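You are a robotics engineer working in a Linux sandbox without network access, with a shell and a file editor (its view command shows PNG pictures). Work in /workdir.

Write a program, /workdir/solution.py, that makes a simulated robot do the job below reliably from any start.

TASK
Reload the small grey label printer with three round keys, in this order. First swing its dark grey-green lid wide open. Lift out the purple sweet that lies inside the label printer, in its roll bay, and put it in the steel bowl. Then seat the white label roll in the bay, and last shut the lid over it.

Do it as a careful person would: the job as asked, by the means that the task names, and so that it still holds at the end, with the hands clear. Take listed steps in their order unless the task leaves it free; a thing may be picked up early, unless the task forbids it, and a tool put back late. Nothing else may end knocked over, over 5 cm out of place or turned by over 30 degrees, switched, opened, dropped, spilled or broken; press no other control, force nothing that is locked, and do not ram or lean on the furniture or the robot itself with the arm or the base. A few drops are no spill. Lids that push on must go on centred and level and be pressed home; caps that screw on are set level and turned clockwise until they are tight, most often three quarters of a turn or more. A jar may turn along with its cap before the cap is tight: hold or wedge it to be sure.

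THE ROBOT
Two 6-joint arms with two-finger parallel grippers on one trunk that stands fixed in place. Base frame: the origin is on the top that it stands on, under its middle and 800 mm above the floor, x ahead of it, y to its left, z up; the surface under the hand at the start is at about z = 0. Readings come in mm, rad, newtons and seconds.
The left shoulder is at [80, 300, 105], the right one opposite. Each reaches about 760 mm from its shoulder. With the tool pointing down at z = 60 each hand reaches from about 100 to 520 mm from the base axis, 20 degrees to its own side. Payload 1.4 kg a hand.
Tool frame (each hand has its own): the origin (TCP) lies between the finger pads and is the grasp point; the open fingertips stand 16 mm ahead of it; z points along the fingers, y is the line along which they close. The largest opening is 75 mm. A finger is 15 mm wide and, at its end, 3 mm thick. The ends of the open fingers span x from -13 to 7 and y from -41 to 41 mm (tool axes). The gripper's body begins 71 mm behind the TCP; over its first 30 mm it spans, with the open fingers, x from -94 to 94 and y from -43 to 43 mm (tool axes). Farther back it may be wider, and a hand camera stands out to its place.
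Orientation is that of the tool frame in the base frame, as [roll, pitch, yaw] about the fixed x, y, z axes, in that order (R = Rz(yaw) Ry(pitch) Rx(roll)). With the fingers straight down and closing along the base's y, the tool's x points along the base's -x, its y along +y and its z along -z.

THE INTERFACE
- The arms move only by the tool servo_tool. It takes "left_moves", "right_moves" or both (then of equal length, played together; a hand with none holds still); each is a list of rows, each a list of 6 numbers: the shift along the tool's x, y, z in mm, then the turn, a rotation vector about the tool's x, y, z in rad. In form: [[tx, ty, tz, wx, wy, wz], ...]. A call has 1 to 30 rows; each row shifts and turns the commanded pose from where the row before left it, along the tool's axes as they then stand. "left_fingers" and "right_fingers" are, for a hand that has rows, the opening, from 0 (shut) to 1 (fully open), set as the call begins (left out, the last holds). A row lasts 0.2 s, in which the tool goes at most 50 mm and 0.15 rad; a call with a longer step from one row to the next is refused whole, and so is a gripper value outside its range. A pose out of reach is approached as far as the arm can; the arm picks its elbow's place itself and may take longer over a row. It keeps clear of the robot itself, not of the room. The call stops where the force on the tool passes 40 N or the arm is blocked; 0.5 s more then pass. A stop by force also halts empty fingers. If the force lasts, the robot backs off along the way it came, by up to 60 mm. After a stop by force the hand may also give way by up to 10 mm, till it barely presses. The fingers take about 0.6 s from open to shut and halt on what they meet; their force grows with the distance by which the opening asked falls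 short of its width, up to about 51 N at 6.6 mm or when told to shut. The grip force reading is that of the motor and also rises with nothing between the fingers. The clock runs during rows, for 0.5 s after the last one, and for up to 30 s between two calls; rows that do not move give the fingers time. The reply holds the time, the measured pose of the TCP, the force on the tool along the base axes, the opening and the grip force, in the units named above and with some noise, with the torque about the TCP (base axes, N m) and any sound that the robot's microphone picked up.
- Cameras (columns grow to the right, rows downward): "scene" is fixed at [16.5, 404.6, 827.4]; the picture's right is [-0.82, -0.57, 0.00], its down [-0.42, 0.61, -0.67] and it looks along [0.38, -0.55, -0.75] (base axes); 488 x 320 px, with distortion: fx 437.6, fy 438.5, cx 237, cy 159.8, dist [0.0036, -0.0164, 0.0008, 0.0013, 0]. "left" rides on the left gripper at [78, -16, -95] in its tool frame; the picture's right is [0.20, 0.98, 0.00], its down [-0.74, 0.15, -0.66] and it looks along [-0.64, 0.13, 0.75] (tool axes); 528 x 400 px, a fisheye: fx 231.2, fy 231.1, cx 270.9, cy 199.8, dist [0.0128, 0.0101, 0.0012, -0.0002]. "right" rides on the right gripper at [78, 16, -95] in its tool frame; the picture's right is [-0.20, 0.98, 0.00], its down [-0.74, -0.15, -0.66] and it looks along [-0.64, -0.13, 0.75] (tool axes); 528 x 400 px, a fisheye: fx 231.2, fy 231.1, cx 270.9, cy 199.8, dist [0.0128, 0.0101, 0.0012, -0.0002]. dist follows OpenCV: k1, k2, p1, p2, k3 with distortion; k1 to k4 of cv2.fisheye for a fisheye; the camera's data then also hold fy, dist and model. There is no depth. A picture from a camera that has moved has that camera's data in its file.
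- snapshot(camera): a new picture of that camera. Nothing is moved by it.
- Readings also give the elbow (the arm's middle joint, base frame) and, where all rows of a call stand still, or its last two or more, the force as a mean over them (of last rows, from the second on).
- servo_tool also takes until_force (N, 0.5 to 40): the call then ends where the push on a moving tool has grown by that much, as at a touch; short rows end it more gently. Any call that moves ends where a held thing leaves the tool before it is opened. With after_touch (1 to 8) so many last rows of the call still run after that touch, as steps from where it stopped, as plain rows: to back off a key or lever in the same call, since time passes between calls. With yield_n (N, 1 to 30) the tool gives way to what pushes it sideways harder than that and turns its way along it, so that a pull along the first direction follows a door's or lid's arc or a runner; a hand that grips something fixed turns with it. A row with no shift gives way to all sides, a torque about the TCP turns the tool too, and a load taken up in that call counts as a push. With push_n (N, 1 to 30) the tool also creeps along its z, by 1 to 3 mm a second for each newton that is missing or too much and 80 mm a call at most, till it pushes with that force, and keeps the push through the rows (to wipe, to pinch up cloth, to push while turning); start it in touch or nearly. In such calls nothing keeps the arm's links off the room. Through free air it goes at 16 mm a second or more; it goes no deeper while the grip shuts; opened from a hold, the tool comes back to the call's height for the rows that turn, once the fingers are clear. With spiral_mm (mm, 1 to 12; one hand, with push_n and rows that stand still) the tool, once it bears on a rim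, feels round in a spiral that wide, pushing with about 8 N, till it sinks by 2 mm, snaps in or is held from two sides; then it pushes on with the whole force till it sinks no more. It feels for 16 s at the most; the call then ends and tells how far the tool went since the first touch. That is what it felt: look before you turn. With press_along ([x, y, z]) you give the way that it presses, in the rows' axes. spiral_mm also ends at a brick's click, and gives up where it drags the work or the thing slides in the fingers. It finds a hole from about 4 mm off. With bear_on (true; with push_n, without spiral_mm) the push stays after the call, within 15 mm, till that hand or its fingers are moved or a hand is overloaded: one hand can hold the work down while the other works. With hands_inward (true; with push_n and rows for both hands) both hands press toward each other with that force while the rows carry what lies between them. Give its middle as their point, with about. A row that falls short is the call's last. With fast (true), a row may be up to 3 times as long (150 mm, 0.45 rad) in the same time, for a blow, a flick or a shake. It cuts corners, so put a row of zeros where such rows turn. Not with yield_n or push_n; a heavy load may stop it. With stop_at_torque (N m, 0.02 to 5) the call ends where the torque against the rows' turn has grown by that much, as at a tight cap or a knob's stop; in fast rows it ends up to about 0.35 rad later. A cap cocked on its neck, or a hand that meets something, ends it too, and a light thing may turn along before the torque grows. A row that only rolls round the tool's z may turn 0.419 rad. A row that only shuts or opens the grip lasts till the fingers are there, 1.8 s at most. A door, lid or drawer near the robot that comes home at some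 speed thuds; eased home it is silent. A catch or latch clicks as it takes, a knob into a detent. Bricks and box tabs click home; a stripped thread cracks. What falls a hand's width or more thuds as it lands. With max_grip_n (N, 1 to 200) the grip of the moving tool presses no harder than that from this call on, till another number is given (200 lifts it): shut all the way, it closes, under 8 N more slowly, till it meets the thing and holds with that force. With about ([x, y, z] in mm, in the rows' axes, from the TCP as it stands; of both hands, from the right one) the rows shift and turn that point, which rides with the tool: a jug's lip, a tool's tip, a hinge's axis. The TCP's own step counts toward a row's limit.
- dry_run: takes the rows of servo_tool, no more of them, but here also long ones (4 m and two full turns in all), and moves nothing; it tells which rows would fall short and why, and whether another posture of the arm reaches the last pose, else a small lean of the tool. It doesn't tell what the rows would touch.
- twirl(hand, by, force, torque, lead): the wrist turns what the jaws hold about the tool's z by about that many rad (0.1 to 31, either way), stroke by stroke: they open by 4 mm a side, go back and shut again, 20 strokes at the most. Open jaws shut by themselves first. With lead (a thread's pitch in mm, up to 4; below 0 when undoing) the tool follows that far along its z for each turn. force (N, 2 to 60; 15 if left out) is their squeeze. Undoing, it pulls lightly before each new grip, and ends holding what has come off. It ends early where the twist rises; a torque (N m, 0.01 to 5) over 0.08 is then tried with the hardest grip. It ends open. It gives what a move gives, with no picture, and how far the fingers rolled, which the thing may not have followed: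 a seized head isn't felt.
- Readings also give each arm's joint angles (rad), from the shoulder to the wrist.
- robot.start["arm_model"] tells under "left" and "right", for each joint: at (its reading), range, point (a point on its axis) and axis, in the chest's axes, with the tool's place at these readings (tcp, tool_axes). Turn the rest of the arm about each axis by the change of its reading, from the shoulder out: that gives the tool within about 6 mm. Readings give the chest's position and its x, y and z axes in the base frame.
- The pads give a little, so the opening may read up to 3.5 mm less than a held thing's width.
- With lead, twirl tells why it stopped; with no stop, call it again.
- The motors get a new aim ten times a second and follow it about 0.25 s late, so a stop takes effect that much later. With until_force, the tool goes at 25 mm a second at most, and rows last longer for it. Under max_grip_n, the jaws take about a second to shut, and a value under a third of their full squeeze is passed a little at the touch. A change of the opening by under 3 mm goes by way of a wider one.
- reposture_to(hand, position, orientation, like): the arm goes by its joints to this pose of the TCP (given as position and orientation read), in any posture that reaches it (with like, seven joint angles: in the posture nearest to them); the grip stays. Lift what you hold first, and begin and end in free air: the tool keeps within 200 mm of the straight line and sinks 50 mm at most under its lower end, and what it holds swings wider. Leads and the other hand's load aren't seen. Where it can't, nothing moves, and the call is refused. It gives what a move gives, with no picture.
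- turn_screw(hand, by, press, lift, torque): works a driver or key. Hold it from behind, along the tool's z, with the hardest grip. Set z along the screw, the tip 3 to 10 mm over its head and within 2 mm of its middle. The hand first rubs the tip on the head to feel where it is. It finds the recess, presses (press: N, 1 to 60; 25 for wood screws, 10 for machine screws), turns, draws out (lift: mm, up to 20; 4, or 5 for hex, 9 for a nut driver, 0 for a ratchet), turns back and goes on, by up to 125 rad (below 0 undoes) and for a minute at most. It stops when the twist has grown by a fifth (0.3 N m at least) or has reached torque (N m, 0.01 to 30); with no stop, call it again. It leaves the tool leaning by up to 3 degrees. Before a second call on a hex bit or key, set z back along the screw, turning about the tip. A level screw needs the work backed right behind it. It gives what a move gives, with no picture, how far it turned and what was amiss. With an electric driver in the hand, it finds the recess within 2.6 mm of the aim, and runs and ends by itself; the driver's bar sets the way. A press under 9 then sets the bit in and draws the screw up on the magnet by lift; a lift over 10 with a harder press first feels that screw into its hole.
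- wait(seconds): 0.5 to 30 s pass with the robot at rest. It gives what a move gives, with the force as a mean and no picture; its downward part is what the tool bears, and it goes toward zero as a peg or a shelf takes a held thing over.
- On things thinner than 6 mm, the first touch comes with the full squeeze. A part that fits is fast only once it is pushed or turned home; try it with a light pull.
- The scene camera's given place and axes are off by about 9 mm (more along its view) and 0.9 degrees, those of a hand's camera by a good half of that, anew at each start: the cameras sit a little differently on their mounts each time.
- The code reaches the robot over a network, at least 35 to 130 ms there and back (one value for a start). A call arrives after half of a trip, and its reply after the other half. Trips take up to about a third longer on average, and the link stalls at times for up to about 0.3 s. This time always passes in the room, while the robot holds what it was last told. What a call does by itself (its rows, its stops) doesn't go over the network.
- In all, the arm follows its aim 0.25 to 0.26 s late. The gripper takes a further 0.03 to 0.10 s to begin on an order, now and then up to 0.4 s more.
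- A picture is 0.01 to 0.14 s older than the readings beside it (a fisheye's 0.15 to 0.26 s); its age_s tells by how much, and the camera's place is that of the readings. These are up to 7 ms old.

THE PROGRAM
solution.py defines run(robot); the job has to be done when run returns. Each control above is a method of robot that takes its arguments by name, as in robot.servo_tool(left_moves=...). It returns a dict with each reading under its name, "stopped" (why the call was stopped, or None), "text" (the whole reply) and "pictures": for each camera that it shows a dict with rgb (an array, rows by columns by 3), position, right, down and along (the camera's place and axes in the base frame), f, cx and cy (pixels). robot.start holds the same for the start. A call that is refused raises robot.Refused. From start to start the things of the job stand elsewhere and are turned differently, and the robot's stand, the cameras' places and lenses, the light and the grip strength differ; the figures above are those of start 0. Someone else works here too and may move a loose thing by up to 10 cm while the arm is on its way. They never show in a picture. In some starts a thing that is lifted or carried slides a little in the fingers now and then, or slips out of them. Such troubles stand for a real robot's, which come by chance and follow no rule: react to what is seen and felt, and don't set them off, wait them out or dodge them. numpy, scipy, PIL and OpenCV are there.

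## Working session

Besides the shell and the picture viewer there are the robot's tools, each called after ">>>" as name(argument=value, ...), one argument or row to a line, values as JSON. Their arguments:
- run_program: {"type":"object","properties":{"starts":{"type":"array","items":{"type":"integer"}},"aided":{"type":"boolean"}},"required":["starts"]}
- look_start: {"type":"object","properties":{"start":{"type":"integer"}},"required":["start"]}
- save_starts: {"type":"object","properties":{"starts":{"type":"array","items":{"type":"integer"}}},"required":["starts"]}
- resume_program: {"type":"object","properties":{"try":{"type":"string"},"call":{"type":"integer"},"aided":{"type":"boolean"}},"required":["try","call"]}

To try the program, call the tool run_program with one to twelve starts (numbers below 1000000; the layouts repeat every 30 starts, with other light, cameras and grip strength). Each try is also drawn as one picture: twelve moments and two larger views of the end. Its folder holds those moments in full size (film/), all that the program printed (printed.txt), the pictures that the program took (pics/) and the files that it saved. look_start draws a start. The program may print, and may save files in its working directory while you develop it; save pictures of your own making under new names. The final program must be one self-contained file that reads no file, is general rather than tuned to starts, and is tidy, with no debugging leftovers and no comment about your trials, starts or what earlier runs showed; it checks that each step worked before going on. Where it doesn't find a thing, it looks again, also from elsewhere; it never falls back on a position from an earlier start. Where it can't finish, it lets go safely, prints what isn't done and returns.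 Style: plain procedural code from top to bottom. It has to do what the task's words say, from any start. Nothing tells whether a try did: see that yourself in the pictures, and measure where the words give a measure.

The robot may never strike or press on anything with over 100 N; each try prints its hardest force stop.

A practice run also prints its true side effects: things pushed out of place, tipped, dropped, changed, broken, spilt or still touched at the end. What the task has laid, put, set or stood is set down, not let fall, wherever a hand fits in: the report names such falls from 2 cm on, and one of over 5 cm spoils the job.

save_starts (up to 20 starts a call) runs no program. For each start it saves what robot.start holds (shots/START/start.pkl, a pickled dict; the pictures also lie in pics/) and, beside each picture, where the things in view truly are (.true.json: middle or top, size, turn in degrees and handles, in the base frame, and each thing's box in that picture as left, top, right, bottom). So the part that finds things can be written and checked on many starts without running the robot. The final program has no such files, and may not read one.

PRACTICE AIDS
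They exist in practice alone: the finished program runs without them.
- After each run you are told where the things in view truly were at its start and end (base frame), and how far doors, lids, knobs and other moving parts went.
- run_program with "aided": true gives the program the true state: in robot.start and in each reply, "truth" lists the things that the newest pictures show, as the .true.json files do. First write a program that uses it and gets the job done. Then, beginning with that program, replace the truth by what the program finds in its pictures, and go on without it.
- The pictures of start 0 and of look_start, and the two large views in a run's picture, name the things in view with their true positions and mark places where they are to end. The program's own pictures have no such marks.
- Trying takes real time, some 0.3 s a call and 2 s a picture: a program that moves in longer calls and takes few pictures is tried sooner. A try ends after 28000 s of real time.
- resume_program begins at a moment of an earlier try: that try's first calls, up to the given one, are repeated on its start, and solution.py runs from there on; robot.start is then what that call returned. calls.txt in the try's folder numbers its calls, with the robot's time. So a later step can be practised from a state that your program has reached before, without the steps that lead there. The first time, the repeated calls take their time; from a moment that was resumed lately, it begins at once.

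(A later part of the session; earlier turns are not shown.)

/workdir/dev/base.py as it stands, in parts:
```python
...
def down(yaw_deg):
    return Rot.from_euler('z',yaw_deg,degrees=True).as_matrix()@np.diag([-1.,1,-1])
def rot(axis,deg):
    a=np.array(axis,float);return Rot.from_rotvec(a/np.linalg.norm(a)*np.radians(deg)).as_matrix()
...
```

```bash
cd /workdir; cat > dev/kin.py <<'E'
JJ=[0,1,3,4,5,6]
class Arm:
    def __init__(s,start,h):
        m=start['arm_model'][h];C=np.array(start['chest axes']).T;c=np.array(start['chest position'])
        s.at=np.array(m['at'])[JJ];s.rng=np.array(m['range'])[JJ]
        s.pt=np.array(m['point'])[JJ]@C.T+c;s.ax=np.array(m['axis'])[JJ]@C.T
        s.ax/=np.linalg.norm(s.ax,axis=1)[:,None]
        s.p0=C@np.array(m['tcp'])+c;s.R0=Rot.from_matrix(C@np.array(m['tool_axes']).T).as_matrix()
    def fk(s,q):
        R=np.eye(3);t=np.zeros(3);P=[];A=[]
        for i in range(6):
            P.append(R@s.pt[i]+t);A.append(R@s.ax[i])
            Q=cv2.Rodrigues(s.ax[i]*(q[i]-s.at[i]))[0]
            t=t+R@(s.pt[i]-Q@s.pt[i]);R=R@Q
        return R@s.p0+t,R@s.R0,np.array(P),np.array(A)
    def ik(s,p,R,q=None):
        q=s.at.copy() if q is None else np.array(q,float)
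        for it in range(60):
            pp,RR,P,A=s.fk(q)
            e=np.r_[(p-pp)/200,cv2.Rodrigues(R@RR.T)[0].ravel()]
            if np.linalg.norm(e)<1e-4:break
            J=np.vstack([np.cross(A,pp-P).T/200,A.T])
            d=np.linalg.solve(J.T@J+1e-3*np.eye(6),J.T@e)
            q+=d*min(1,0.4/np.abs(d).max())
        m=np.minimum(q-s.rng[:,0],s.rng[:,1]-q)
        return q,(m.min() if np.linalg.norm(e)<2e-3 else -9)
E
cat > t.py <<'E'
exec(open('dev/base.py').read());exec(open('dev/kin.py').read())
s=pickle.load(open('shots/0/start.pkl','rb'))
L=Arm(s,'left');Rr=Arm(s,'right')
print(L.fk(np.array([-0.251, 0.012, 1.705, 1.414, 1.566, 0.11]))[0],Rr.fk(np.array([0.323, -0.668,  2.37, 0.939, 1.538, -0.075]))[0])
for tilt in [0,15,30,45]:
  print('tilt',tilt)
  for z in [20,60,100,140,180,220,260,300,350]:
    print(z,' '.join('%5.2f'%L.ik(np.array([60+r,300,z]),rot([0,1,0],-tilt)@down(0))[1] for r in range(100,700,50)))
E
python3 t.py
```

```text
[287.15 352.38 151.94] [ 233.78 -239.64  107.82]
tilt 0
20  0.46  0.61  0.65  0.63  0.58  0.50  0.37  0.16 -9.00 -9.00 -9.00 -9.00
60  0.35  0.44  0.48  0.47  0.43  0.35  0.23 -0.06 -9.00 -9.00 -9.00 -9.00
100  0.19  0.27  0.31  0.32  0.28  0.20  0.06 -9.00 -9.00 -9.00 -9.00 -9.00
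140  0.04  0.11  0.15  0.16  0.12  0.03 -0.16 -9.00 -9.00 -9.00 -9.00 -9.00
180 -0.11 -0.04 -0.00 -0.01 -0.05 -0.16 -9.00 -9.00 -9.00 -9.00 -9.00 -9.00
220 -0.25 -0.19 -0.17 -0.18 -0.24 -0.51 -9.00 -9.00 -9.00 -9.00 -9.00 -9.00
260 -0.40 -0.36 -0.34 -0.38 -0.53 -9.00 -9.00 -9.00 -9.00 -9.00 -9.00 -9.00
300 -0.57 -0.54 -0.56 -0.71 -9.00 -9.00 -9.00 -9.00 -9.00 -9.00 -9.00 -9.00
350 -0.86 -0.97 -9.00 -9.00 -9.00 -9.00 -9.00 -9.00 -9.00 -9.00 -9.00 -9.00
tilt 15
20  0.34  0.44  0.58  0.74  0.89  0.85  0.78  0.66  0.48 -9.00 -9.00 -9.00
60  0.40  0.57  0.67  0.72  0.73  0.70  0.63  0.52  0.31 -9.00 -9.00 -9.00
100  0.26  0.41  0.50  0.56  0.57  0.54  0.48  0.36 -9.00 -9.00 -9.00 -9.00
140  0.13  0.26  0.35  0.40  0.41  0.38  0.31  0.16 -9.00 -9.00 -9.00 -9.00
180  0.00  0.12  0.20  0.24  0.25  0.22  0.12 -9.00 -9.00 -9.00 -9.00 -9.00
220 -0.12 -0.03  0.04  0.08  0.08  0.03 -0.13 -9.00 -9.00 -9.00 -9.00 -9.00
260 -0.26 -0.17 -0.12 -0.10 -0.12 -0.23 -9.00 -9.00 -9.00 -9.00 -9.00 -9.00
300 -0.41 -0.34 -0.30 -0.31 -0.41 -9.00 -9.00 -9.00 -9.00 -9.00 -9.00 -9.00
350 -0.67 -0.63 -0.69 -9.00 -9.00 -9.00 -9.00 -9.00 -9.00 -9.00 -9.00 -9.00
tilt 30
20  0.24  0.27  0.36  0.50  0.66  0.85  1.07  1.11  1.00  0.85 -9.00 -9.00
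60  0.38  0.43  0.51  0.63  0.78  0.96  1.02  0.96  0.86  0.70 -9.00 -9.00
100  0.32  0.52  0.66  0.77  0.86  0.88  0.87  0.81  0.71  0.51 -9.00 -9.00
140  0.22  0.40  0.54  0.64  0.70  0.72  0.71  0.65  0.54 -9.00 -9.00 -9.00
180  0.12  0.27  0.40  0.49  0.55  0.57  0.55  0.48  0.32 -9.00 -9.00 -9.00
220  0.02  0.15  0.26  0.34  0.39  0.40  0.37  0.28 -9.00 -9.00 -9.00 -9.00
260 -0.10  0.02  0.12  0.19  0.22  0.22  0.16 -9.00 -9.00 -9.00 -9.00 -9.00
300 -0.23 -0.12 -0.04  0.02  0.04  0.00 -9.00 -9.00 -9.00 -9.00 -9.00 -9.00
350 -0.43 -0.34 -0.28 -0.26 -0.37 -9.00 -9.00 -9.00 -9.00 -9.00 -9.00 -9.00
tilt 45
20 -0.16  0.13  0.15  0.25  0.40  0.57  0.76  0.98  1.22  1.38  1.18  0.63
60 -0.00  0.29  0.31  0.39  0.51  0.67  0.85  1.06  1.30  1.24  1.08  0.33
100  0.13  0.37  0.47  0.54  0.65  0.79  0.96  1.17  1.19  1.10  0.93 -9.00
140  0.25  0.45  0.64  0.70  0.80  0.93  1.10  1.09  1.04  0.94  0.70 -9.00
180  0.24  0.43  0.60  0.75  0.85  0.92  0.94  0.93  0.88  0.77 -9.00 -9.00
220  0.16  0.33  0.48  0.61  0.70  0.76  0.78  0.77  0.70  0.55 -9.00 -9.00
260  0.08  0.23  0.36  0.47  0.55  0.60  0.62  0.59  0.49 -9.00 -9.00 -9.00
300 -0.03  0.11  0.23  0.33  0.40  0.44  0.43  0.37 -9.00 -9.00 -9.00 -9.00
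350 -0.19 -0.06  0.05  0.13  0.17  0.18  0.11 -9.00 -9.00 -9.00 -9.00 -9.00
```

View /workdir/runs/003_start0/film.png

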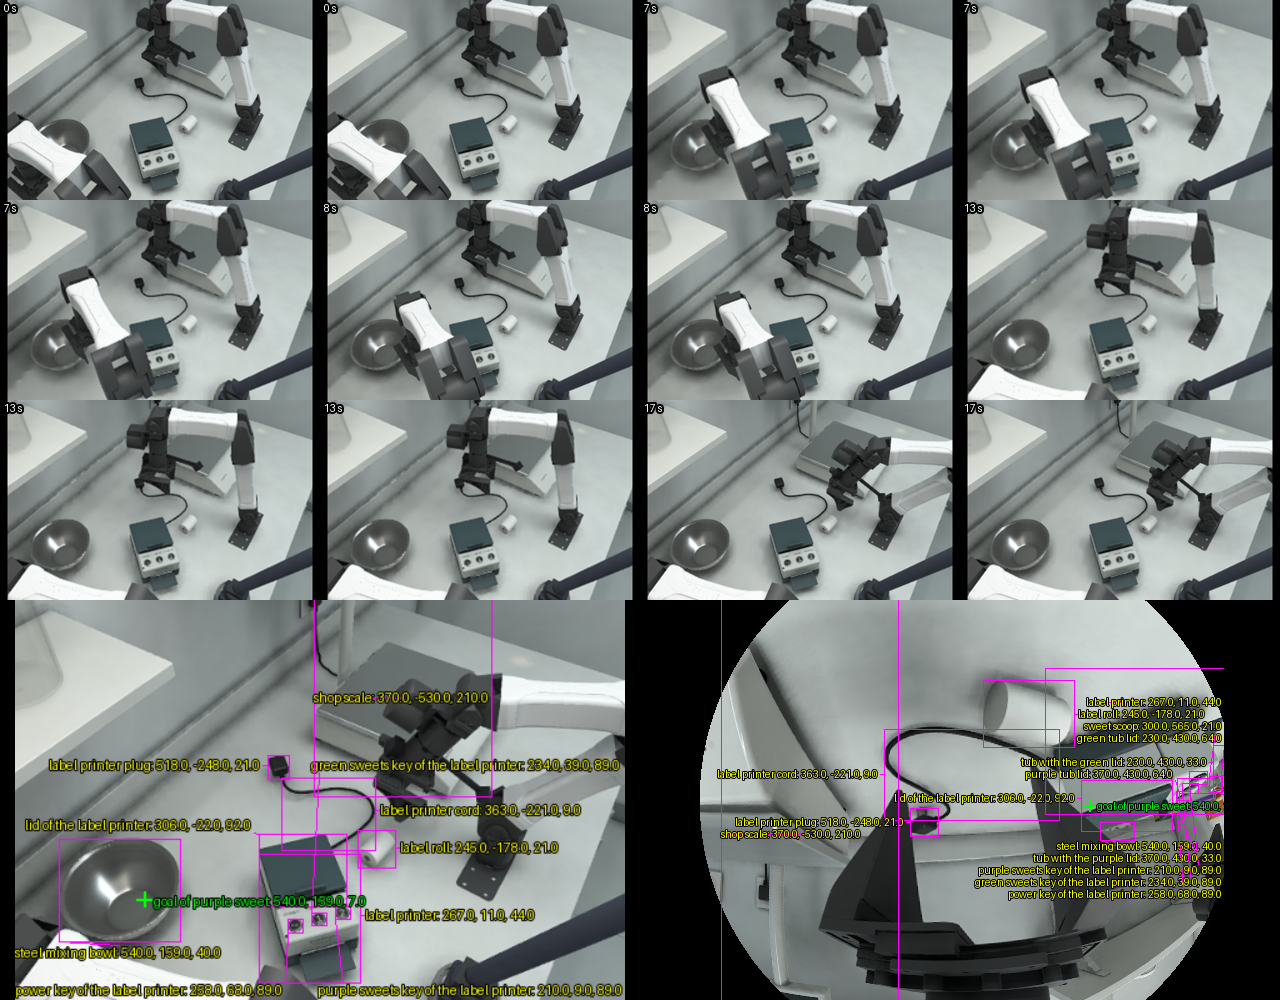

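```bash
cd /workdir; cat > dev/base.py <<'E'
import numpy as np, cv2, pickle, time
from scipy.spatial.transform import Rotation as Rot
np.set_printoptions(precision=2, suppress=True, linewidth=170)
LOG=[]
def pose_of(r,h):
    return np.array(r[h+'_position'],float), Rot.from_euler('xyz',r[h+'_orientation']).as_matrix()
def rot(axis,deg):
    a=np.array(axis,float);return Rot.from_rotvec(a/np.linalg.norm(a)*np.radians(deg)).as_matrix()
def down(yaw,tilt=0,spin=0):
    return rot([0,0,1],yaw)@rot([0,1,0],-tilt)@rot([0,0,1],spin)@np.diag([-1.,1,-1])
def rows_to(p0,R0,p1,R1,step=30,turn=0.12):
    w=Rot.from_matrix(R0.T@R1).as_rotvec()
    n=max(1,int(np.ceil(max(np.linalg.norm(p1-p0)/step,np.linalg.norm(w)/turn))))
    rows=[];R=R0
    for i in range(n):
        rows.append([*map(float,R.T@(p1-p0)/n),*map(float,w/n)])
        R=R@Rot.from_rotvec(w/n).as_matrix()
    return rows
class S: pass
def init(robot):
    S.robot=robot;S.last=robot.start
    S.cmd={h:pose_of(robot.start,h) for h in('left','right')}
    S.arm={h:Arm(robot.start,h) for h in('left','right')} if 'arm_model' in robot.start else None
    S.truth={}
    note(robot.start)
def note(r):
    for t in r.get('truth',[]):S.truth[t['name']]=t
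def show(tag,h):
    r=S.last;p,R=pose_of(r,h);note(r)
    ex=[l for l in r['text'].split('\n') if not l.startswith(('clock','left_','right_','chest')) and 'allow a turn' not in l]
    print(tag,h[0],'t',r['clock'],'p',p,'err',p-S.cmd[h][0],'rerr',np.degrees(Rot.from_matrix(R@S.cmd[h][1].T).as_rotvec()).round(1),'F',r[h+'_ft_force'],'w',r[h+'_gripper_width'],r[h+'_finger_force'],r['stopped'] or '','lid',S.truth.get('lid of the label printer',{}).get('now'),ex or '')
def send(h,rows,fingers=None,**kw):
    for i in range(0,len(rows),30):
        a={h+'_moves':rows[i:i+30]}
        if fingers is not None:a[h+'_fingers']=fingers
        S.last=S.robot.servo_tool(**a,**kw)
        if S.last['stopped']:break
    return S.last
def path(h,poses,fingers=None,step=30,turn=0.12,tag='go',**kw):
    rows=[];c=S.cmd[h]
    for p,R in poses:
        p=np.array(p,float);rows+=rows_to(*c,p,R,step,turn);c=(p,R)
    send(h,rows,fingers,**kw)
    S.cmd[h]=c;show(tag,h)
    if S.last['stopped'] or 'out of reach' in S.last['text']: S.cmd[h]=pose_of(S.last,h)
def go(h,p,R=None,fingers=None,**kw):
    path(h,[(p,S.cmd[h][1] if R is None else R)],fingers,**kw)
def grip(h,mm,n=3,**kw):
    send(h,[[0]*6]*n,mm/75,**kw);show('grip',h)
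def snap(c,tag=''):
    r=S.robot.snapshot(camera=c);note(r)
    LOG.append((tag,c,r,S.last));pickle.dump(LOG,open('log.pkl','wb'))
    return r
def PF(u,v,z):
    c=S.truth['label printer']['centre']
    return np.array([c[0],c[1],0])+rot([0,0,1],-130)@np.array([u,v,z],float)
E
cat > dev/e1.py <<'E'
def run(robot):
    init(robot)
    go('left',[330,250,190],down(-10,20))
    go('left',PF(-20,-60,190),down(-50,20));snap('left')
    go('left',PF(0,30,180),down(-45,20));snap('left')
    go('left',PF(0,30,145),down(-40,10));snap('left')
    for k in range(4): go('left',PF(0,30-2*k-2,145))
    for k in range(4): go('left',PF(0,22,145-2*k-2))
    go('left',PF(0,-20,140),down(-40,10));snap('left')
    go('left',PF(0,-20,140),down(-40,40));snap('left')
    go('right',[330,-250,190],down(10,20))
    go('right',[330,-200,190],down(80,0)) if 0 else None
    go('right',PF(200,10,140),down(50,30));snap('right')
    go('right',PF(140,0,120),down(50,60));snap('right')
    snap('left')
    go('left',PF(0,-20,190),down(-40,30))
    go('left',[330,280,190],down(0,20))
    go('right',PF(60,0,150),down(50,40));snap('right')
    go('right',PF(0,0,140),down(50,10));snap('right')
    go('right',PF(-20,40,160),down(50,15));snap('right')
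    go('right',PF(-20,40,160),down(50,15),fingers=0);snap('right');snap('right')
E
cat dev/base.py dev/kin.py dev/e1.py > solution.py
cat > mont.py <<'E'
import sys,glob,cv2,numpy as np,os
run=sys.argv[1]
if not os.path.isdir(run): run=sorted(glob.glob('runs/%s*'%run))[-1]
fs=[f for f in sorted(glob.glob(run+'/pics/*.png')) if not os.path.basename(f).startswith('000')]
if len(sys.argv)>2 and sys.argv[2]!='all': fs=[fs[int(k)] for k in sys.argv[2].split(',')]
sc=float(sys.argv[3]) if len(sys.argv)>3 else 1
nc=int(sys.argv[4]) if len(sys.argv)>4 else 3
o=[]
for f in fs:
    im=cv2.imread(f);c=np.zeros((400,528,3),np.uint8);c[:im.shape[0],:im.shape[1]]=im[:400,:528]
    c=cv2.resize(c,None,fx=sc,fy=sc,interpolation=cv2.INTER_CUBIC if sc>1 else cv2.INTER_AREA)
    cv2.putText(c,os.path.basename(f)[:-4],(2,14),0,0.5,(0,255,255),1);o.append(c)
while len(o)%nc:o.append(o[0]*0)
cv2.imwrite('m.png',np.vstack([np.hstack(o[i:i+nc]) for i in range(0,len(o),nc)]));print(run,len(fs))
E
```

```text
(no output)
```

>>> run_program(
  starts=[0],
  aided=true,
)

```text
start 0: the program ran to its end; ended at 30 s after 36 calls; force stops 0; side effects: none; picture: runs/004_start0/film.png
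truly, at the start (base frame, mm): lid of the label printer middle [306.0, -22.0, 92.0], turned to -0.0 degrees (shut 0.0, open 105.0); steel mixing bowl middle [540.0, 159.0, 40.0], turned 66.0 degrees; label roll middle [245.0, -178.0, 21.0], turned 84.0 degrees; purple tub lid middle [370.0, 430.0, 64.0], turned -90.0 degrees; label printer cord middle [363.0, -221.0, 9.0]; label printer plug middle [518.0, -248.0, 21.0], turned -129.0 degrees; tub with the purple lid middle [370.0, 430.0, 33.0], turned -90.0 degrees; green tub lid middle [230.0, 430.0, 64.0], turned -90.0 degrees; tub with the green lid middle [230.0, 430.0, 33.0], turned -90.0 degrees; shop scale middle [370.0, -530.0, 210.0], turned -90.0 degrees; power key of the label printer middle [258.0, 68.0, 89.0], slid to -0.0 (shut 0.0, open 2.0); green sweets key of the label printer middle [234.0, 39.0, 89.0], slid to -0.0 (shut 0.0, open 2.0); sweet scoop middle [300.0, 565.0, 21.0], turned 2.0 degrees; label printer middle [267.0, 11.0, 44.0], turned -130.0 degrees; purple sweets key of the label printer middle [210.0, 9.0, 89.0], slid to -0.0 (shut 0.0, open 2.0); tongs middle [326.0, 690.0, 15.0], turned 0.0 degrees
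truly, at the end (base frame, mm): lid of the label printer middle [306.0, -22.0, 92.0], turned to -0.0 degrees (shut 0.0, open 105.0); steel mixing bowl middle [540.0, 159.0, 40.0], turned 66.0 degrees; label roll middle [245.0, -178.0, 21.0], turned 84.0 degrees; green sweets key of the label printer middle [234.0, 39.0, 89.0], slid to -0.0 (shut 0.0, open 2.0); power key of the label printer middle [258.0, 68.0, 89.0], slid to -0.0 (shut 0.0, open 2.0); purple sweets key of the label printer middle [210.0, 9.0, 89.0], slid to -0.0 (shut 0.0, open 2.0); label printer middle [267.0, 11.0, 44.0], turned -130.0 degrees; purple tub lid middle [370.0, 430.0, 64.0], turned -90.0 degrees; green tub lid middle [230.0, 430.0, 64.0], turned -90.0 degrees; tub with the purple lid middle [370.0, 430.0, 33.0], turned -90.0 degrees; tub with the green lid middle [230.0, 430.0, 33.0], turned -90.0 degrees; label printer cord middle [363.0, -221.0, 9.0]; sweet scoop middle [300.0, 565.0, 21.0], turned 2.0 degrees; label printer plug middle [518.0, -248.0, 21.0], turned -129.0 degrees; white tub lid middle [606.0, 320.0, 494.0], turned -90.0 degrees; glass storage jar middle [606.0, 140.0, 512.0], turned -90.0 degrees
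truly, parts that move: lid of the label printer turns from 0 (shut) to 105 (open) degrees: -0 at the start, -0 to -0 on the way, -0 at the end; power key of the label printer slides from 0 (shut) to 2 (open) mm: -0 at the start, -0 to -0 on the way, -0 at the end; green sweets key of the label printer slides from 0 (shut) to 2 (open) mm: -0 at the start, -0 to -0 on the way, -0 at the end; purple sweets key of the label printer slides from 0 (shut) to 2 (open) mm: -0 at the start, -0 to -0 on the way, -0 at the end; shop scale tare button slides from 0 (shut) to 2 (open) mm: -0 at the start, -0 to -0 on the way, -0 at the end
7 182.5] err [-0.48 -1.42  2.5 ] rerr [-0.4  0.1 -0.4] F [-2.3, 2.3, -2.8] w 75.0 0.1  lid -0.0 
go l t 6.0 p [291.2  -8.1 147.3] err [1.22 0.18 2.3 ] rerr [ 0.  -0.4 -0.4] F [-3.7, 4.5, -3.2] w 75.0 0.1  lid -0.0 
go l t 6.9 p [289.1  -5.9 145.1] err [0.65 1.1  0.1 ] rerr [ 0.4 -0.1 -0.4] F [1.8, -3.8, 1.4] w 75.0 0.1  lid -0.0 
go l t 7.7 p [287.5  -4.6 144.1] err [ 0.58  1.11 -0.9 ] rerr [ 0.6  0.1 -0.3] F [2.2, -3.9, 2.7] w 75.0 0.1  lid -0.0 
go l t 8.5 p [285.8  -3.5 144.2] err [ 0.41  0.93 -0.8 ] rerr [ 0.6  0.1 -0.3] F [3.5, -3.4, 2.2] w 75.0 0.0  lid -0.0 
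go l t 9.3 p [283.7  -2.  143.5] err [-0.15  1.14 -1.5 ] rerr [ 0.6  0.1 -0.3] F [3.1, -4.1, 2.1] w 75.0 0.1  lid -0.0 
go l t 10.0 p [283.7  -2.2 141.6] err [-0.15  0.94 -1.4 ] rerr [ 0.4  0.  -0.3] F [3.4, -3.4, 1.9] w 75.0 0.0  lid -0.0 
go l t 10.8 p [284.3  -2.5 139.3] err [ 0.45  0.64 -1.7 ] rerr [ 0.4  0.  -0.3] F [1.9, -3.5, 1.2] w 75.0 0.1  lid -0.0 
go l t 11.6 p [283.7  -2.9 137.7] err [-0.15  0.24 -1.3 ] rerr [ 0.4  0.  -0.3] F [2.2, -2.7, 1.4] w 75.0 0.1  lid -0.0 
go l t 12.4 p [283.4  -2.7 136.1] err [-0.45  0.44 -0.9 ] rerr [ 0.4  0.  -0.3] F [2.2, -2.6, 1.5] w 75.0 0.0  lid -0.0 
go l t 13.4 p [252.3  24.1 137.8] err [ 0.62  0.24 -2.2 ] rerr [ 0.4  0.2 -0.4] F [2.4, -2.5, 1.7] w 75.0 0.1  lid -0.0 
go l t 15.1 p [250.9  23.6 139.1] err [-0.78 -0.26 -0.9 ] rerr [ 0.1  0.6 -0.1] F [1.5, -2.7, 1.6] w 75.0 0.0  lid -0.0 
go r t 16.6 p [ 330.1 -249.2  189. ] err [ 0.1  0.8 -1. ] rerr [0.1 0.4 0.2] F [2.6, 1.3, 1.7] w 74.9 0.1  lid -0.0 
go r t 18.8 p [ 145.7 -149.9  140.7] err [-0.4  -1.26  0.7 ] rerr [-0.2  0.4  0.2] F [0.6, 1.5, 3.0] w 74.9 0.0  lid -0.0 
go r t 20.5 p [176.1 -97.2 118.9] err [-0.91 -0.95 -1.1 ] rerr [-0.2  0.4 -0. ] F [1.2, -1.4, 1.4] w 74.9 0.0  lid -0.0 
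go l t 21.7 p [252.3  22.9 190.5] err [ 0.62 -0.96  0.5 ] rerr [-0.  -0.5 -0.3] F [-1.8, 1.1, -2.3] w 75.0 0.0  lid -0.0 
go l t 24.1 p [331.  279.8 190.8] err [ 1.  -0.2  0.8] rerr [ 0.2 -0.6  0.3] F [-2.5, 0.3, -3.0] w 75.0 0.1  lid -0.0 
go r t 25.3 p [227.4 -34.8 150.4] err [-1.03  0.16  0.4 ] rerr [ 0.3 -0.3 -0.1] F [-2.1, -2.3, -2.4] w 74.9 0.0  lid -0.0 
go r t 27.1 p [267.2  11.3 140.5] err [0.2 0.3 0.5] rerr [ 0.1 -0.4 -0. ] F [-3.7, -4.4, -3.1] w 74.9 0.1  lid -0.0 
go r t 28.1 p [309.1  -0.3 160.3] err [-1.4  -0.91  0.3 ] rerr [-0.2 -0.1 -0.5] F [3.6, 4.1, 2.5] w 74.9 0.0  lid -0.0 
go r t 29.4 p [309.5   0.3 161.2] err [-1.   -0.31  1.2 ] rerr [-0.1 -0.2 -0.2] F [1.1, 1.3, 0.3] w 0.1 35.3  lid -0.0
```

```bash
cd /workdir; python3 mont.py ""
```

```text
runs/004_start0 13
```

View /workdir/m.png

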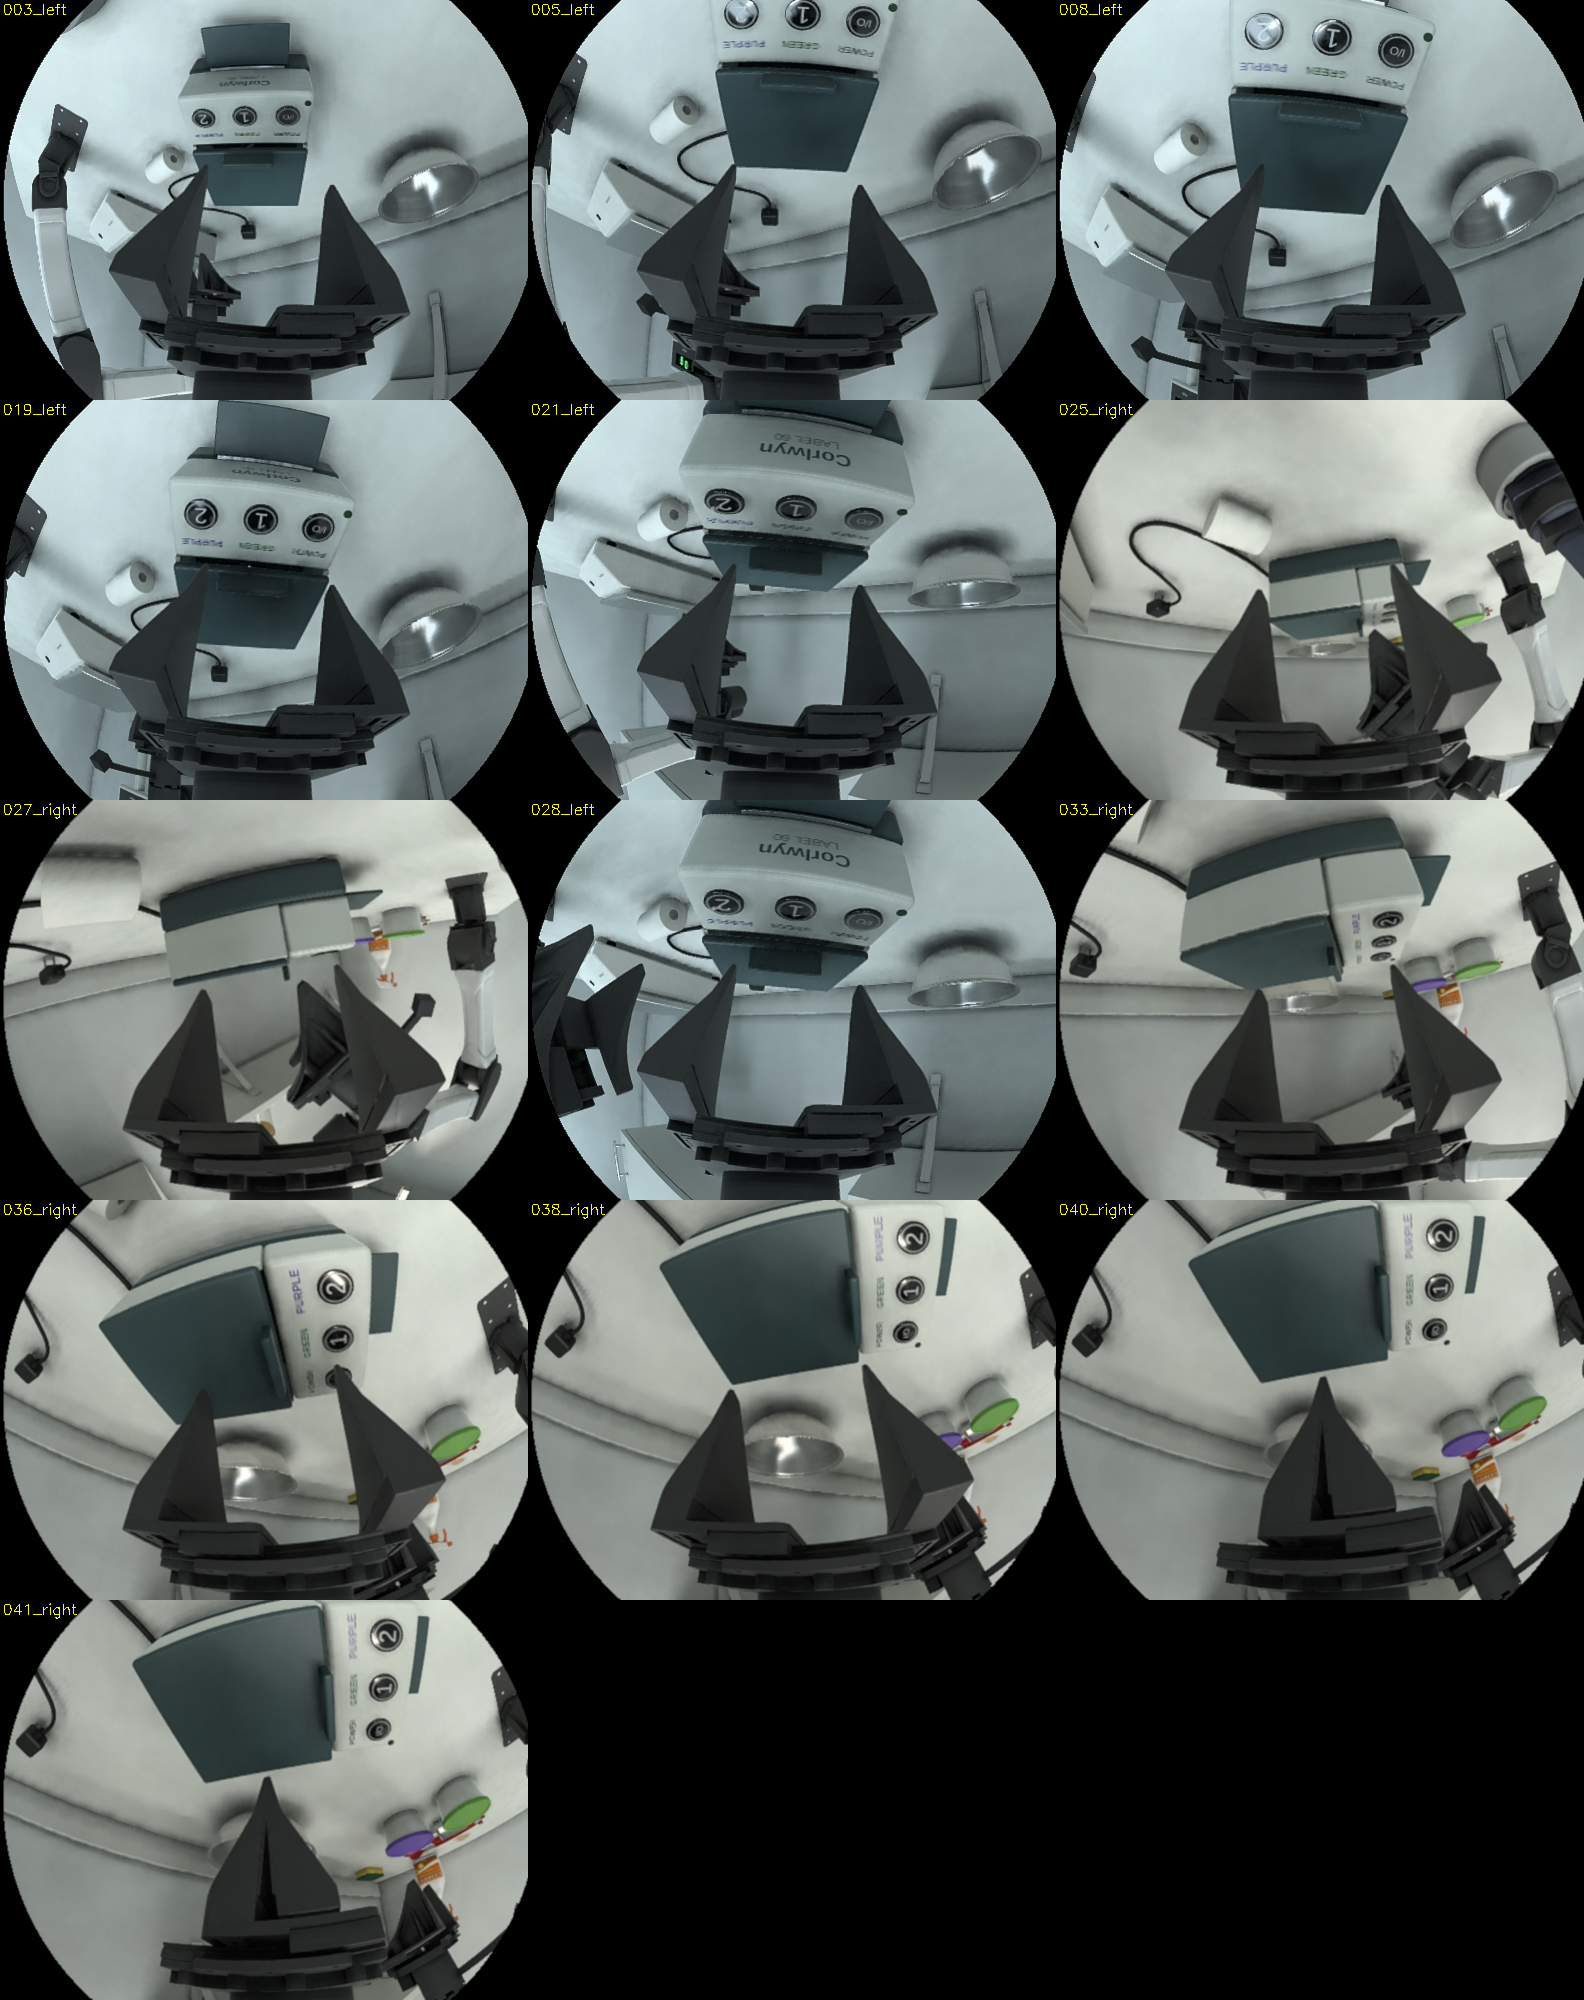

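```bash
cd /workdir; cat > dev/cam.py <<'E'
def cam_pose(c):
    return np.array(c['position'],float),Rot.from_matrix(np.array([c['right'],c['down'],c['along']]).T).as_matrix()
def pix(c,X):
    X=np.atleast_2d(X);k=c['dist']
    if c['model']=='fisheye':
        r=np.hypot(X[:,0],X[:,1])+1e-9;t=np.arctan2(r,X[:,2])
        s=t*(1+k[0]*t**2+k[1]*t**4+k[2]*t**6+k[3]*t**8)/r;x,y=X[:,0]*s,X[:,1]*s
    else:
        a,b=X[:,0]/X[:,2],X[:,1]/X[:,2];r=a*a+b*b;s=1+k[0]*r+k[1]*r*r+k[4]*r**3
        x=a*s+2*k[2]*a*b+k[3]*(r+2*a*a);y=b*s+k[2]*(r+2*b*b)+2*k[3]*a*b
    return np.c_[x*c['f']+c['cx'],y*c['fy']+c['cy']]
def proj(c,X,pose=None):
    p,R=pose or cam_pose(c)
    return pix(c,(np.atleast_2d(X)-p)@R)
def rays(c,uv):
    uv=np.atleast_2d(uv).astype(float);x=(uv[:,0]-c['cx'])/c['f'];y=(uv[:,1]-c['cy'])/c['fy'];k=c['dist']
    if c['model']=='fisheye':
        d=np.hypot(x,y)+1e-9;t=d.copy()
        for i in range(8):t=d/(1+k[0]*t**2+k[1]*t**4+k[2]*t**6+k[3]*t**8)
        return np.c_[x/d*np.sin(t),y/d*np.sin(t),np.cos(t)]
    K=np.array([[c['f'],0,c['cx']],[0,c['fy'],c['cy']],[0,0,1]])
    v=np.c_[cv2.undistortPoints(uv[:,None],K,np.array(k))[:,0],np.ones(len(uv))]
    return v/np.linalg.norm(v,axis=1)[:,None]
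E
cat > t.py <<'E'
for f in ['base','kin','cam']:exec(open(f'dev/{f}.py').read())
L=pickle.load(open('runs/004_start0/log.pkl','rb'))
o=[]
for k,box in [(2,(150,0,400,230)),(3,(130,30,380,260)),(6,(140,30,390,260)),(9,(110,20,360,250))]:
    c=L[k][2]['pictures'][L[k][1]]
    im=c['rgb'][box[1]:box[3],box[0]:box[2],::-1]
    im=((im/255.)**0.6*255).astype(np.uint8)
    im=cv2.resize(im,None,fx=3,fy=3,interpolation=cv2.INTER_CUBIC)
    S.truth={t['name']:t for t in L[2][2]['truth']}
    P=[PF(a,b,96) for a in(-62,62) for b in(-9,111)]+[PF(a,-43.4,90) for a in(-38,0,38)]+[PF(0,1.4,105)]
    for q in proj(c,P): cv2.circle(im,tuple(((q-box[:2]+.5)*3).astype(int)),3,(0,0,255),-1)
    h=L[k][1];p,R=pose_of(L[k][3],h);w=L[k][3][h+'_gripper_width']/2
    for q in proj(c,[p+R@[x,y,16] for x in(-13,0,7) for y in(-w,w)]): cv2.circle(im,tuple(((q-box[:2]+.5)*3).astype(int)),3,(0,255,0),-1)
    o.append(im)
cv2.imwrite('m.png',np.vstack([np.hstack(o[:2]),np.hstack(o[2:])]))
E
python3 t.py
```

```text
(no output)
```

View /workdir/m.png

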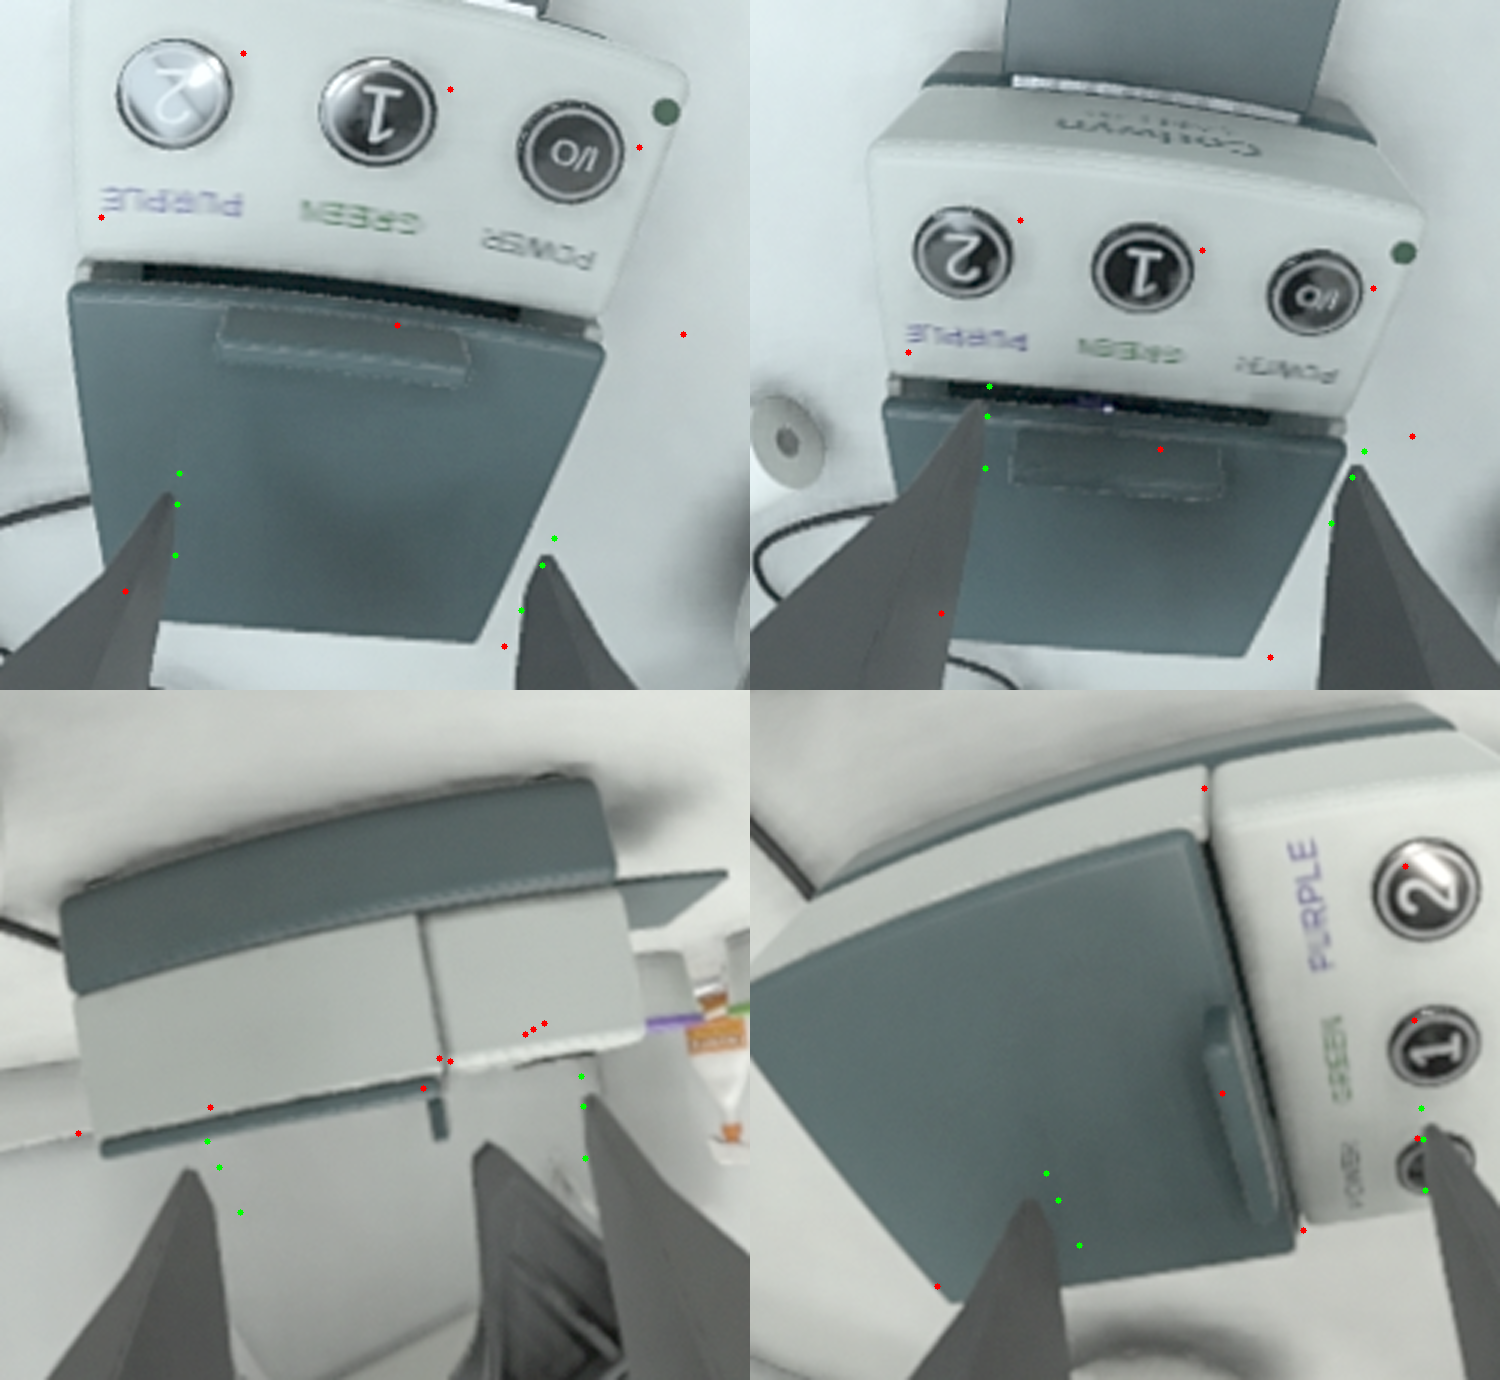

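```bash
cd /workdir; cat > t.py <<'E'
for f in ['base','kin','cam']:exec(open(f'dev/{f}.py').read())
from scipy.optimize import least_squares
L=pickle.load(open('runs/004_start0/log.pkl','rb'))
S.truth={t['name']:t for t in L[2][2]['truth']}
obs={2:((150,0),(0,0),dict(kp=(174,94),k0=(378,111),km=(570,150),led=(666,111),Fp=(68,290),Fm=(606,350),Bm=(478,642),finp=(218,360),finm=(467,387))),
3:((130,30),(750,0),dict(kp=(963,253),k0=(1143,268),km=(1315,293),led=(1403,252),Fp=(882,408),Fm=(1347,450),Bm=(1245,657),finp=(1010,483),finm=(1223,500))),
9:((110,20),(750,690),dict(kp=(1425,890),k0=(1434,1046),Fp=(1190,828),Fm=(1296,1249),Bm=(950,1303),finp=(1205,1045),finm=(1255,1222)))}
def model(m):
    a,v0,v1,z,lu,lv,fa,fv,fz=m
    return dict(kp=(38,-43.4,89),k0=(0,-43.4,89),km=(-38,-43.4,89),led=(lu,lv,88),Fp=(a,v0,z),Fm=(-a,v0,z),Bm=(-a,v1,z),finp=(fa,fv,fz),finm=(-fa,fv,fz))
def res(x):
    M=model(x[:9]);r=[(x[3]-95)*.5,(x[1]+x[2]-102)*.5]
    for j,(k,(box,off,o)) in enumerate(obs.items()):
        c=L[k][2]['pictures'][L[k][1]];p,R=cam_pose(c);d=x[9+6*j:15+6*j]
        for n,q in o.items():
            r+=list(proj(c,PF(*M[n]),(p+d[:3],Rot.from_rotvec(d[3:],degrees=True).as_matrix()@R))[0]-((np.array(q)-off+.5)/3-.5+box))
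    return r
s=least_squares(res,np.r_[60,-9,111,95,-54,-55,27,4,113,np.zeros(18)])
print(s.x[:9],np.std(s.fun))
for j,k in enumerate(obs):
    d=s.x[9+6*j:15+6*j];c=L[k][2]['pictures'][L[k][1]];p,R=cam_pose(c);t,_=pose_of(L[k][3],L[k][1])
    print(k,d,'tcp err',p+d[:3]+Rot.from_rotvec(d[3:],degrees=True).apply(t-p)-t)
for i in range(8):
    s=pickle.load(open(f'shots/{i}/start.pkl','rb'))
    for h in('left','right'):
        c=s['pictures'][h];p,R=cam_pose(c);t,T=pose_of(s,h)
        print(i,h,T.T@(p-t),Rot.from_matrix(T.T@R).as_rotvec(degrees=True),c['f'],c['cx'],c['cy'],c['dist'],c['rgb'].shape)
E
python3 t.py
```

```text
[ 58.73  -2.86 106.17  93.94 -54.99 -57.15  24.61   2.79 110.57] 0.31618710325453836
2 [-0.2   4.63 -0.34  4.17 -0.99 -2.17] tcp err [-0.56  7.4  -2.3 ]
3 [ 1.3   4.2   0.75  4.56 -0.81 -1.54] tcp err [ 1.24  8.53 -1.7 ]
9 [ 2.46 -1.72 -6.11 -0.81  1.02 -0.2 ] tcp err [ 1.26 -3.12 -8.25]
0 left [ 78.01 -15.99 -95.  ] [-34.37 -28.    74.79] 231.2 270.9 199.8 [ 0.01  0.01  0.   -0.  ] (400, 528, 3)
0 right [ 78.22  15.79 -94.31] [-29.46 -36.27  96.81] 231.2 270.9 199.8 [ 0.01  0.01  0.   -0.  ] (400, 528, 3)
1 left [ 76.98 -15.65 -94.49] [-34.41 -27.93  74.78] 231.2 270.9 199.8 [ 0.01  0.01  0.   -0.  ] (400, 528, 3)
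1 right [ 78.52  16.29 -94.52] [-29.66 -36.2   96.89] 231.2 270.9 199.8 [ 0.01  0.01  0.   -0.  ] (400, 528, 3)
2 left [ 78.46 -16.35 -94.91] [-34.42 -28.01  74.71] 231.2 270.9 199.8 [ 0.01  0.01  0.   -0.  ] (400, 528, 3)
2 right [ 78.   15.4 -94.7] [-29.56 -36.27  96.81] 231.2 270.9 199.8 [ 0.01  0.01  0.   -0.  ] (400, 528, 3)
3 left [ 77.94 -15.78 -94.8 ] [-34.34 -27.93  74.7 ] 231.2 270.9 199.8 [ 0.01  0.01  0.   -0.  ] (400, 528, 3)
3 right [ 78.37  16.   -94.53] [-29.51 -36.29  96.74] 231.2 270.9 199.8 [ 0.01  0.01  0.   -0.  ] (400, 528, 3)
4 left [ 78.08 -15.74 -94.67] [-34.35 -28.03  74.67] 231.2 270.9 199.8 [ 0.01  0.01  0.   -0.  ] (400, 528, 3)
4 right [ 78.17  15.89 -94.5 ] [-29.54 -36.32  96.79] 231.2 270.9 199.8 [ 0.01  0.01  0.   -0.  ] (400, 528, 3)
5 left [ 77.77 -16.36 -94.98] [-34.3  -28.04  74.71] 231.2 270.9 199.8 [ 0.01  0.01  0.   -0.  ] (400, 528, 3)
5 right [ 77.62  16.48 -94.53] [-29.49 -36.31  96.79] 231.2 270.9 199.8 [ 0.01  0.01  0.   -0.  ] (400, 528, 3)
6 left [ 77.6  -15.55 -94.93] [-34.28 -28.07  74.62] 231.2 270.9 199.8 [ 0.01  0.01  0.   -0.  ] (400, 528, 3)
6 right [ 78.6   16.27 -94.42] [-29.48 -36.36  96.82] 231.2 270.9 199.8 [ 0.01  0.01  0.   -0.  ] (400, 528, 3)
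7 left [ 77.67 -15.66 -94.88] [-34.33 -27.94  74.65] 231.2 270.9 199.8 [ 0.01  0.01  0.   -0.  ] (400, 528, 3)
7 right [ 78.23  16.3  -94.8 ] [-29.43 -36.21  96.84] 231.2 270.9 199.8 [ 0.01  0.01  0.   -0.  ] (400, 528, 3)
```

```bash
cd /workdir; cat > t.py <<'E'
for f in ['base','kin','cam']:exec(open(f'dev/{f}.py').read())
s=pickle.load(open('shots/0/start.pkl','rb'))
A=Arm(s,'right')
U=rot([0,0,1],-130)[:,0]
for dy in(-100,0,50):
  S.truth={'label printer':{'centre':[267,11+dy,44]}}
  for tilt in(10,20,30,40):
    q=None;o=[]
    for th in(0,20,40,60,75,90,105):
        Q=rot(U,-th);piv=PF(0,111,89);p=piv+Q@(PF(0,1.4,112)-piv);R=Q@down(50,tilt)
        q,m=A.ik(p,R,q);o.append(m)
    print(dy,tilt,np.array(o),q,p,A.fk(q)[2][3:].round(0).tolist())
E
python3 t.py
```

```text
-100 10 [ 0.43  0.2  -0.13 -0.61 -1.04 -1.45 -1.73] [ 0.03  1.49  0.36  3.26  0.71 -1.84] [ 390.78 -192.86  188.91] [[595.0, -286.0, 115.0], [511.0, -288.0, 108.0], [505.0, -262.0, 154.0]]
-100 20 [ 0.62  0.4   0.08 -0.4  -0.85 -1.25 -1.54] [-0.02  1.27  0.83  3.07  0.59 -1.87] [ 390.78 -192.86  188.91] [[574.0, -313.0, 112.0], [490.0, -311.0, 109.0], [491.0, -281.0, 153.0]]
-100 30 [ 0.81  0.6   0.31 -0.15 -0.65 -1.14 -1.46] [-0.07  1.15  1.1   3.    0.46 -1.92] [ 390.78 -192.86  188.91] [[549.0, -335.0, 109.0], [465.0, -329.0, 112.0], [473.0, -298.0, 154.0]]
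-100 40 [ 0.77  0.82  0.58  0.17 -0.39 -1.04 -1.45] [-0.11  1.04  1.34  2.98  0.34 -2.02] [ 390.78 -192.86  188.91] [[518.0, -352.0, 104.0], [435.0, -343.0, 117.0], [454.0, -311.0, 156.0]]
0 10 [ 0.35  0.22 -0.01 -0.45 -9.   -9.   -9.  ] [ 0.23  1.64  0.09  3.52  0.52 -2.01] [390.78 -92.86 188.91] [[580.0, -176.0, 106.0], [499.0, -195.0, 110.0], [497.0, -164.0, 153.0]]
0 20 [ 0.59  0.48  0.3  -0.04 -0.59 -1.35 -1.73] [ 0.2   1.3   0.83  3.26  0.4  -2.12] [390.78 -92.86 188.91] [[564.0, -200.0, 98.0], [483.0, -216.0, 114.0], [491.0, -181.0, 153.0]]
0 30 [ 0.83  0.73  0.61  0.4  -0.01 -1.17 -1.75] [ 0.16  1.13  1.23  3.29  0.28 -2.35] [390.78 -92.86 188.91] [[528.0, -223.0, 86.0], [453.0, -235.0, 122.0], [473.0, -198.0, 154.0]]
0 40 [ 1.01  0.98  0.8   0.43  0.19 -9.   -0.24] [ 0.14  0.58  1.65  0.8  -0.2   0.28] [390.78 -92.86 188.91] [[451.0, -247.0, 222.0], [498.0, -240.0, 153.0], [454.0, -211.0, 156.0]]
50 10 [ 0.25  0.17 -0.   -0.41 -9.   -9.   -9.  ] [ 0.33  1.42  0.6   3.4   0.43 -2.17] [390.78 -42.86 188.91] [[559.0, -128.0, 95.0], [482.0, -155.0, 112.0], [484.0, -120.0, 152.0]]
50 20 [ 0.53  0.47  0.36  0.14 -0.32 -9.   -1.92] [ 0.3   1.33  0.8   3.46  0.32 -2.33] [390.78 -42.86 188.91] [[553.0, -147.0, 88.0], [479.0, -170.0, 119.0], [491.0, -131.0, 153.0]]
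50 30 [ 0.8   0.74  0.69  0.46  0.2  -0.07 -0.27] [ 0.27  0.69  1.49  0.71 -0.23  0.39] [390.78 -42.86 188.91] [[467.0, -185.0, 218.0], [521.0, -170.0, 156.0], [473.0, -148.0, 154.0]]
50 40 [ 1.06  1.01  0.88  0.51  0.26  0.09 -0.79] [ 0.26  0.86  1.84 -2.24  0.22  2.85] [390.78 -42.86 188.91] [[428.0, -204.0, 82.0], [425.0, -205.0, 166.0], [454.0, -161.0, 156.0]]
```

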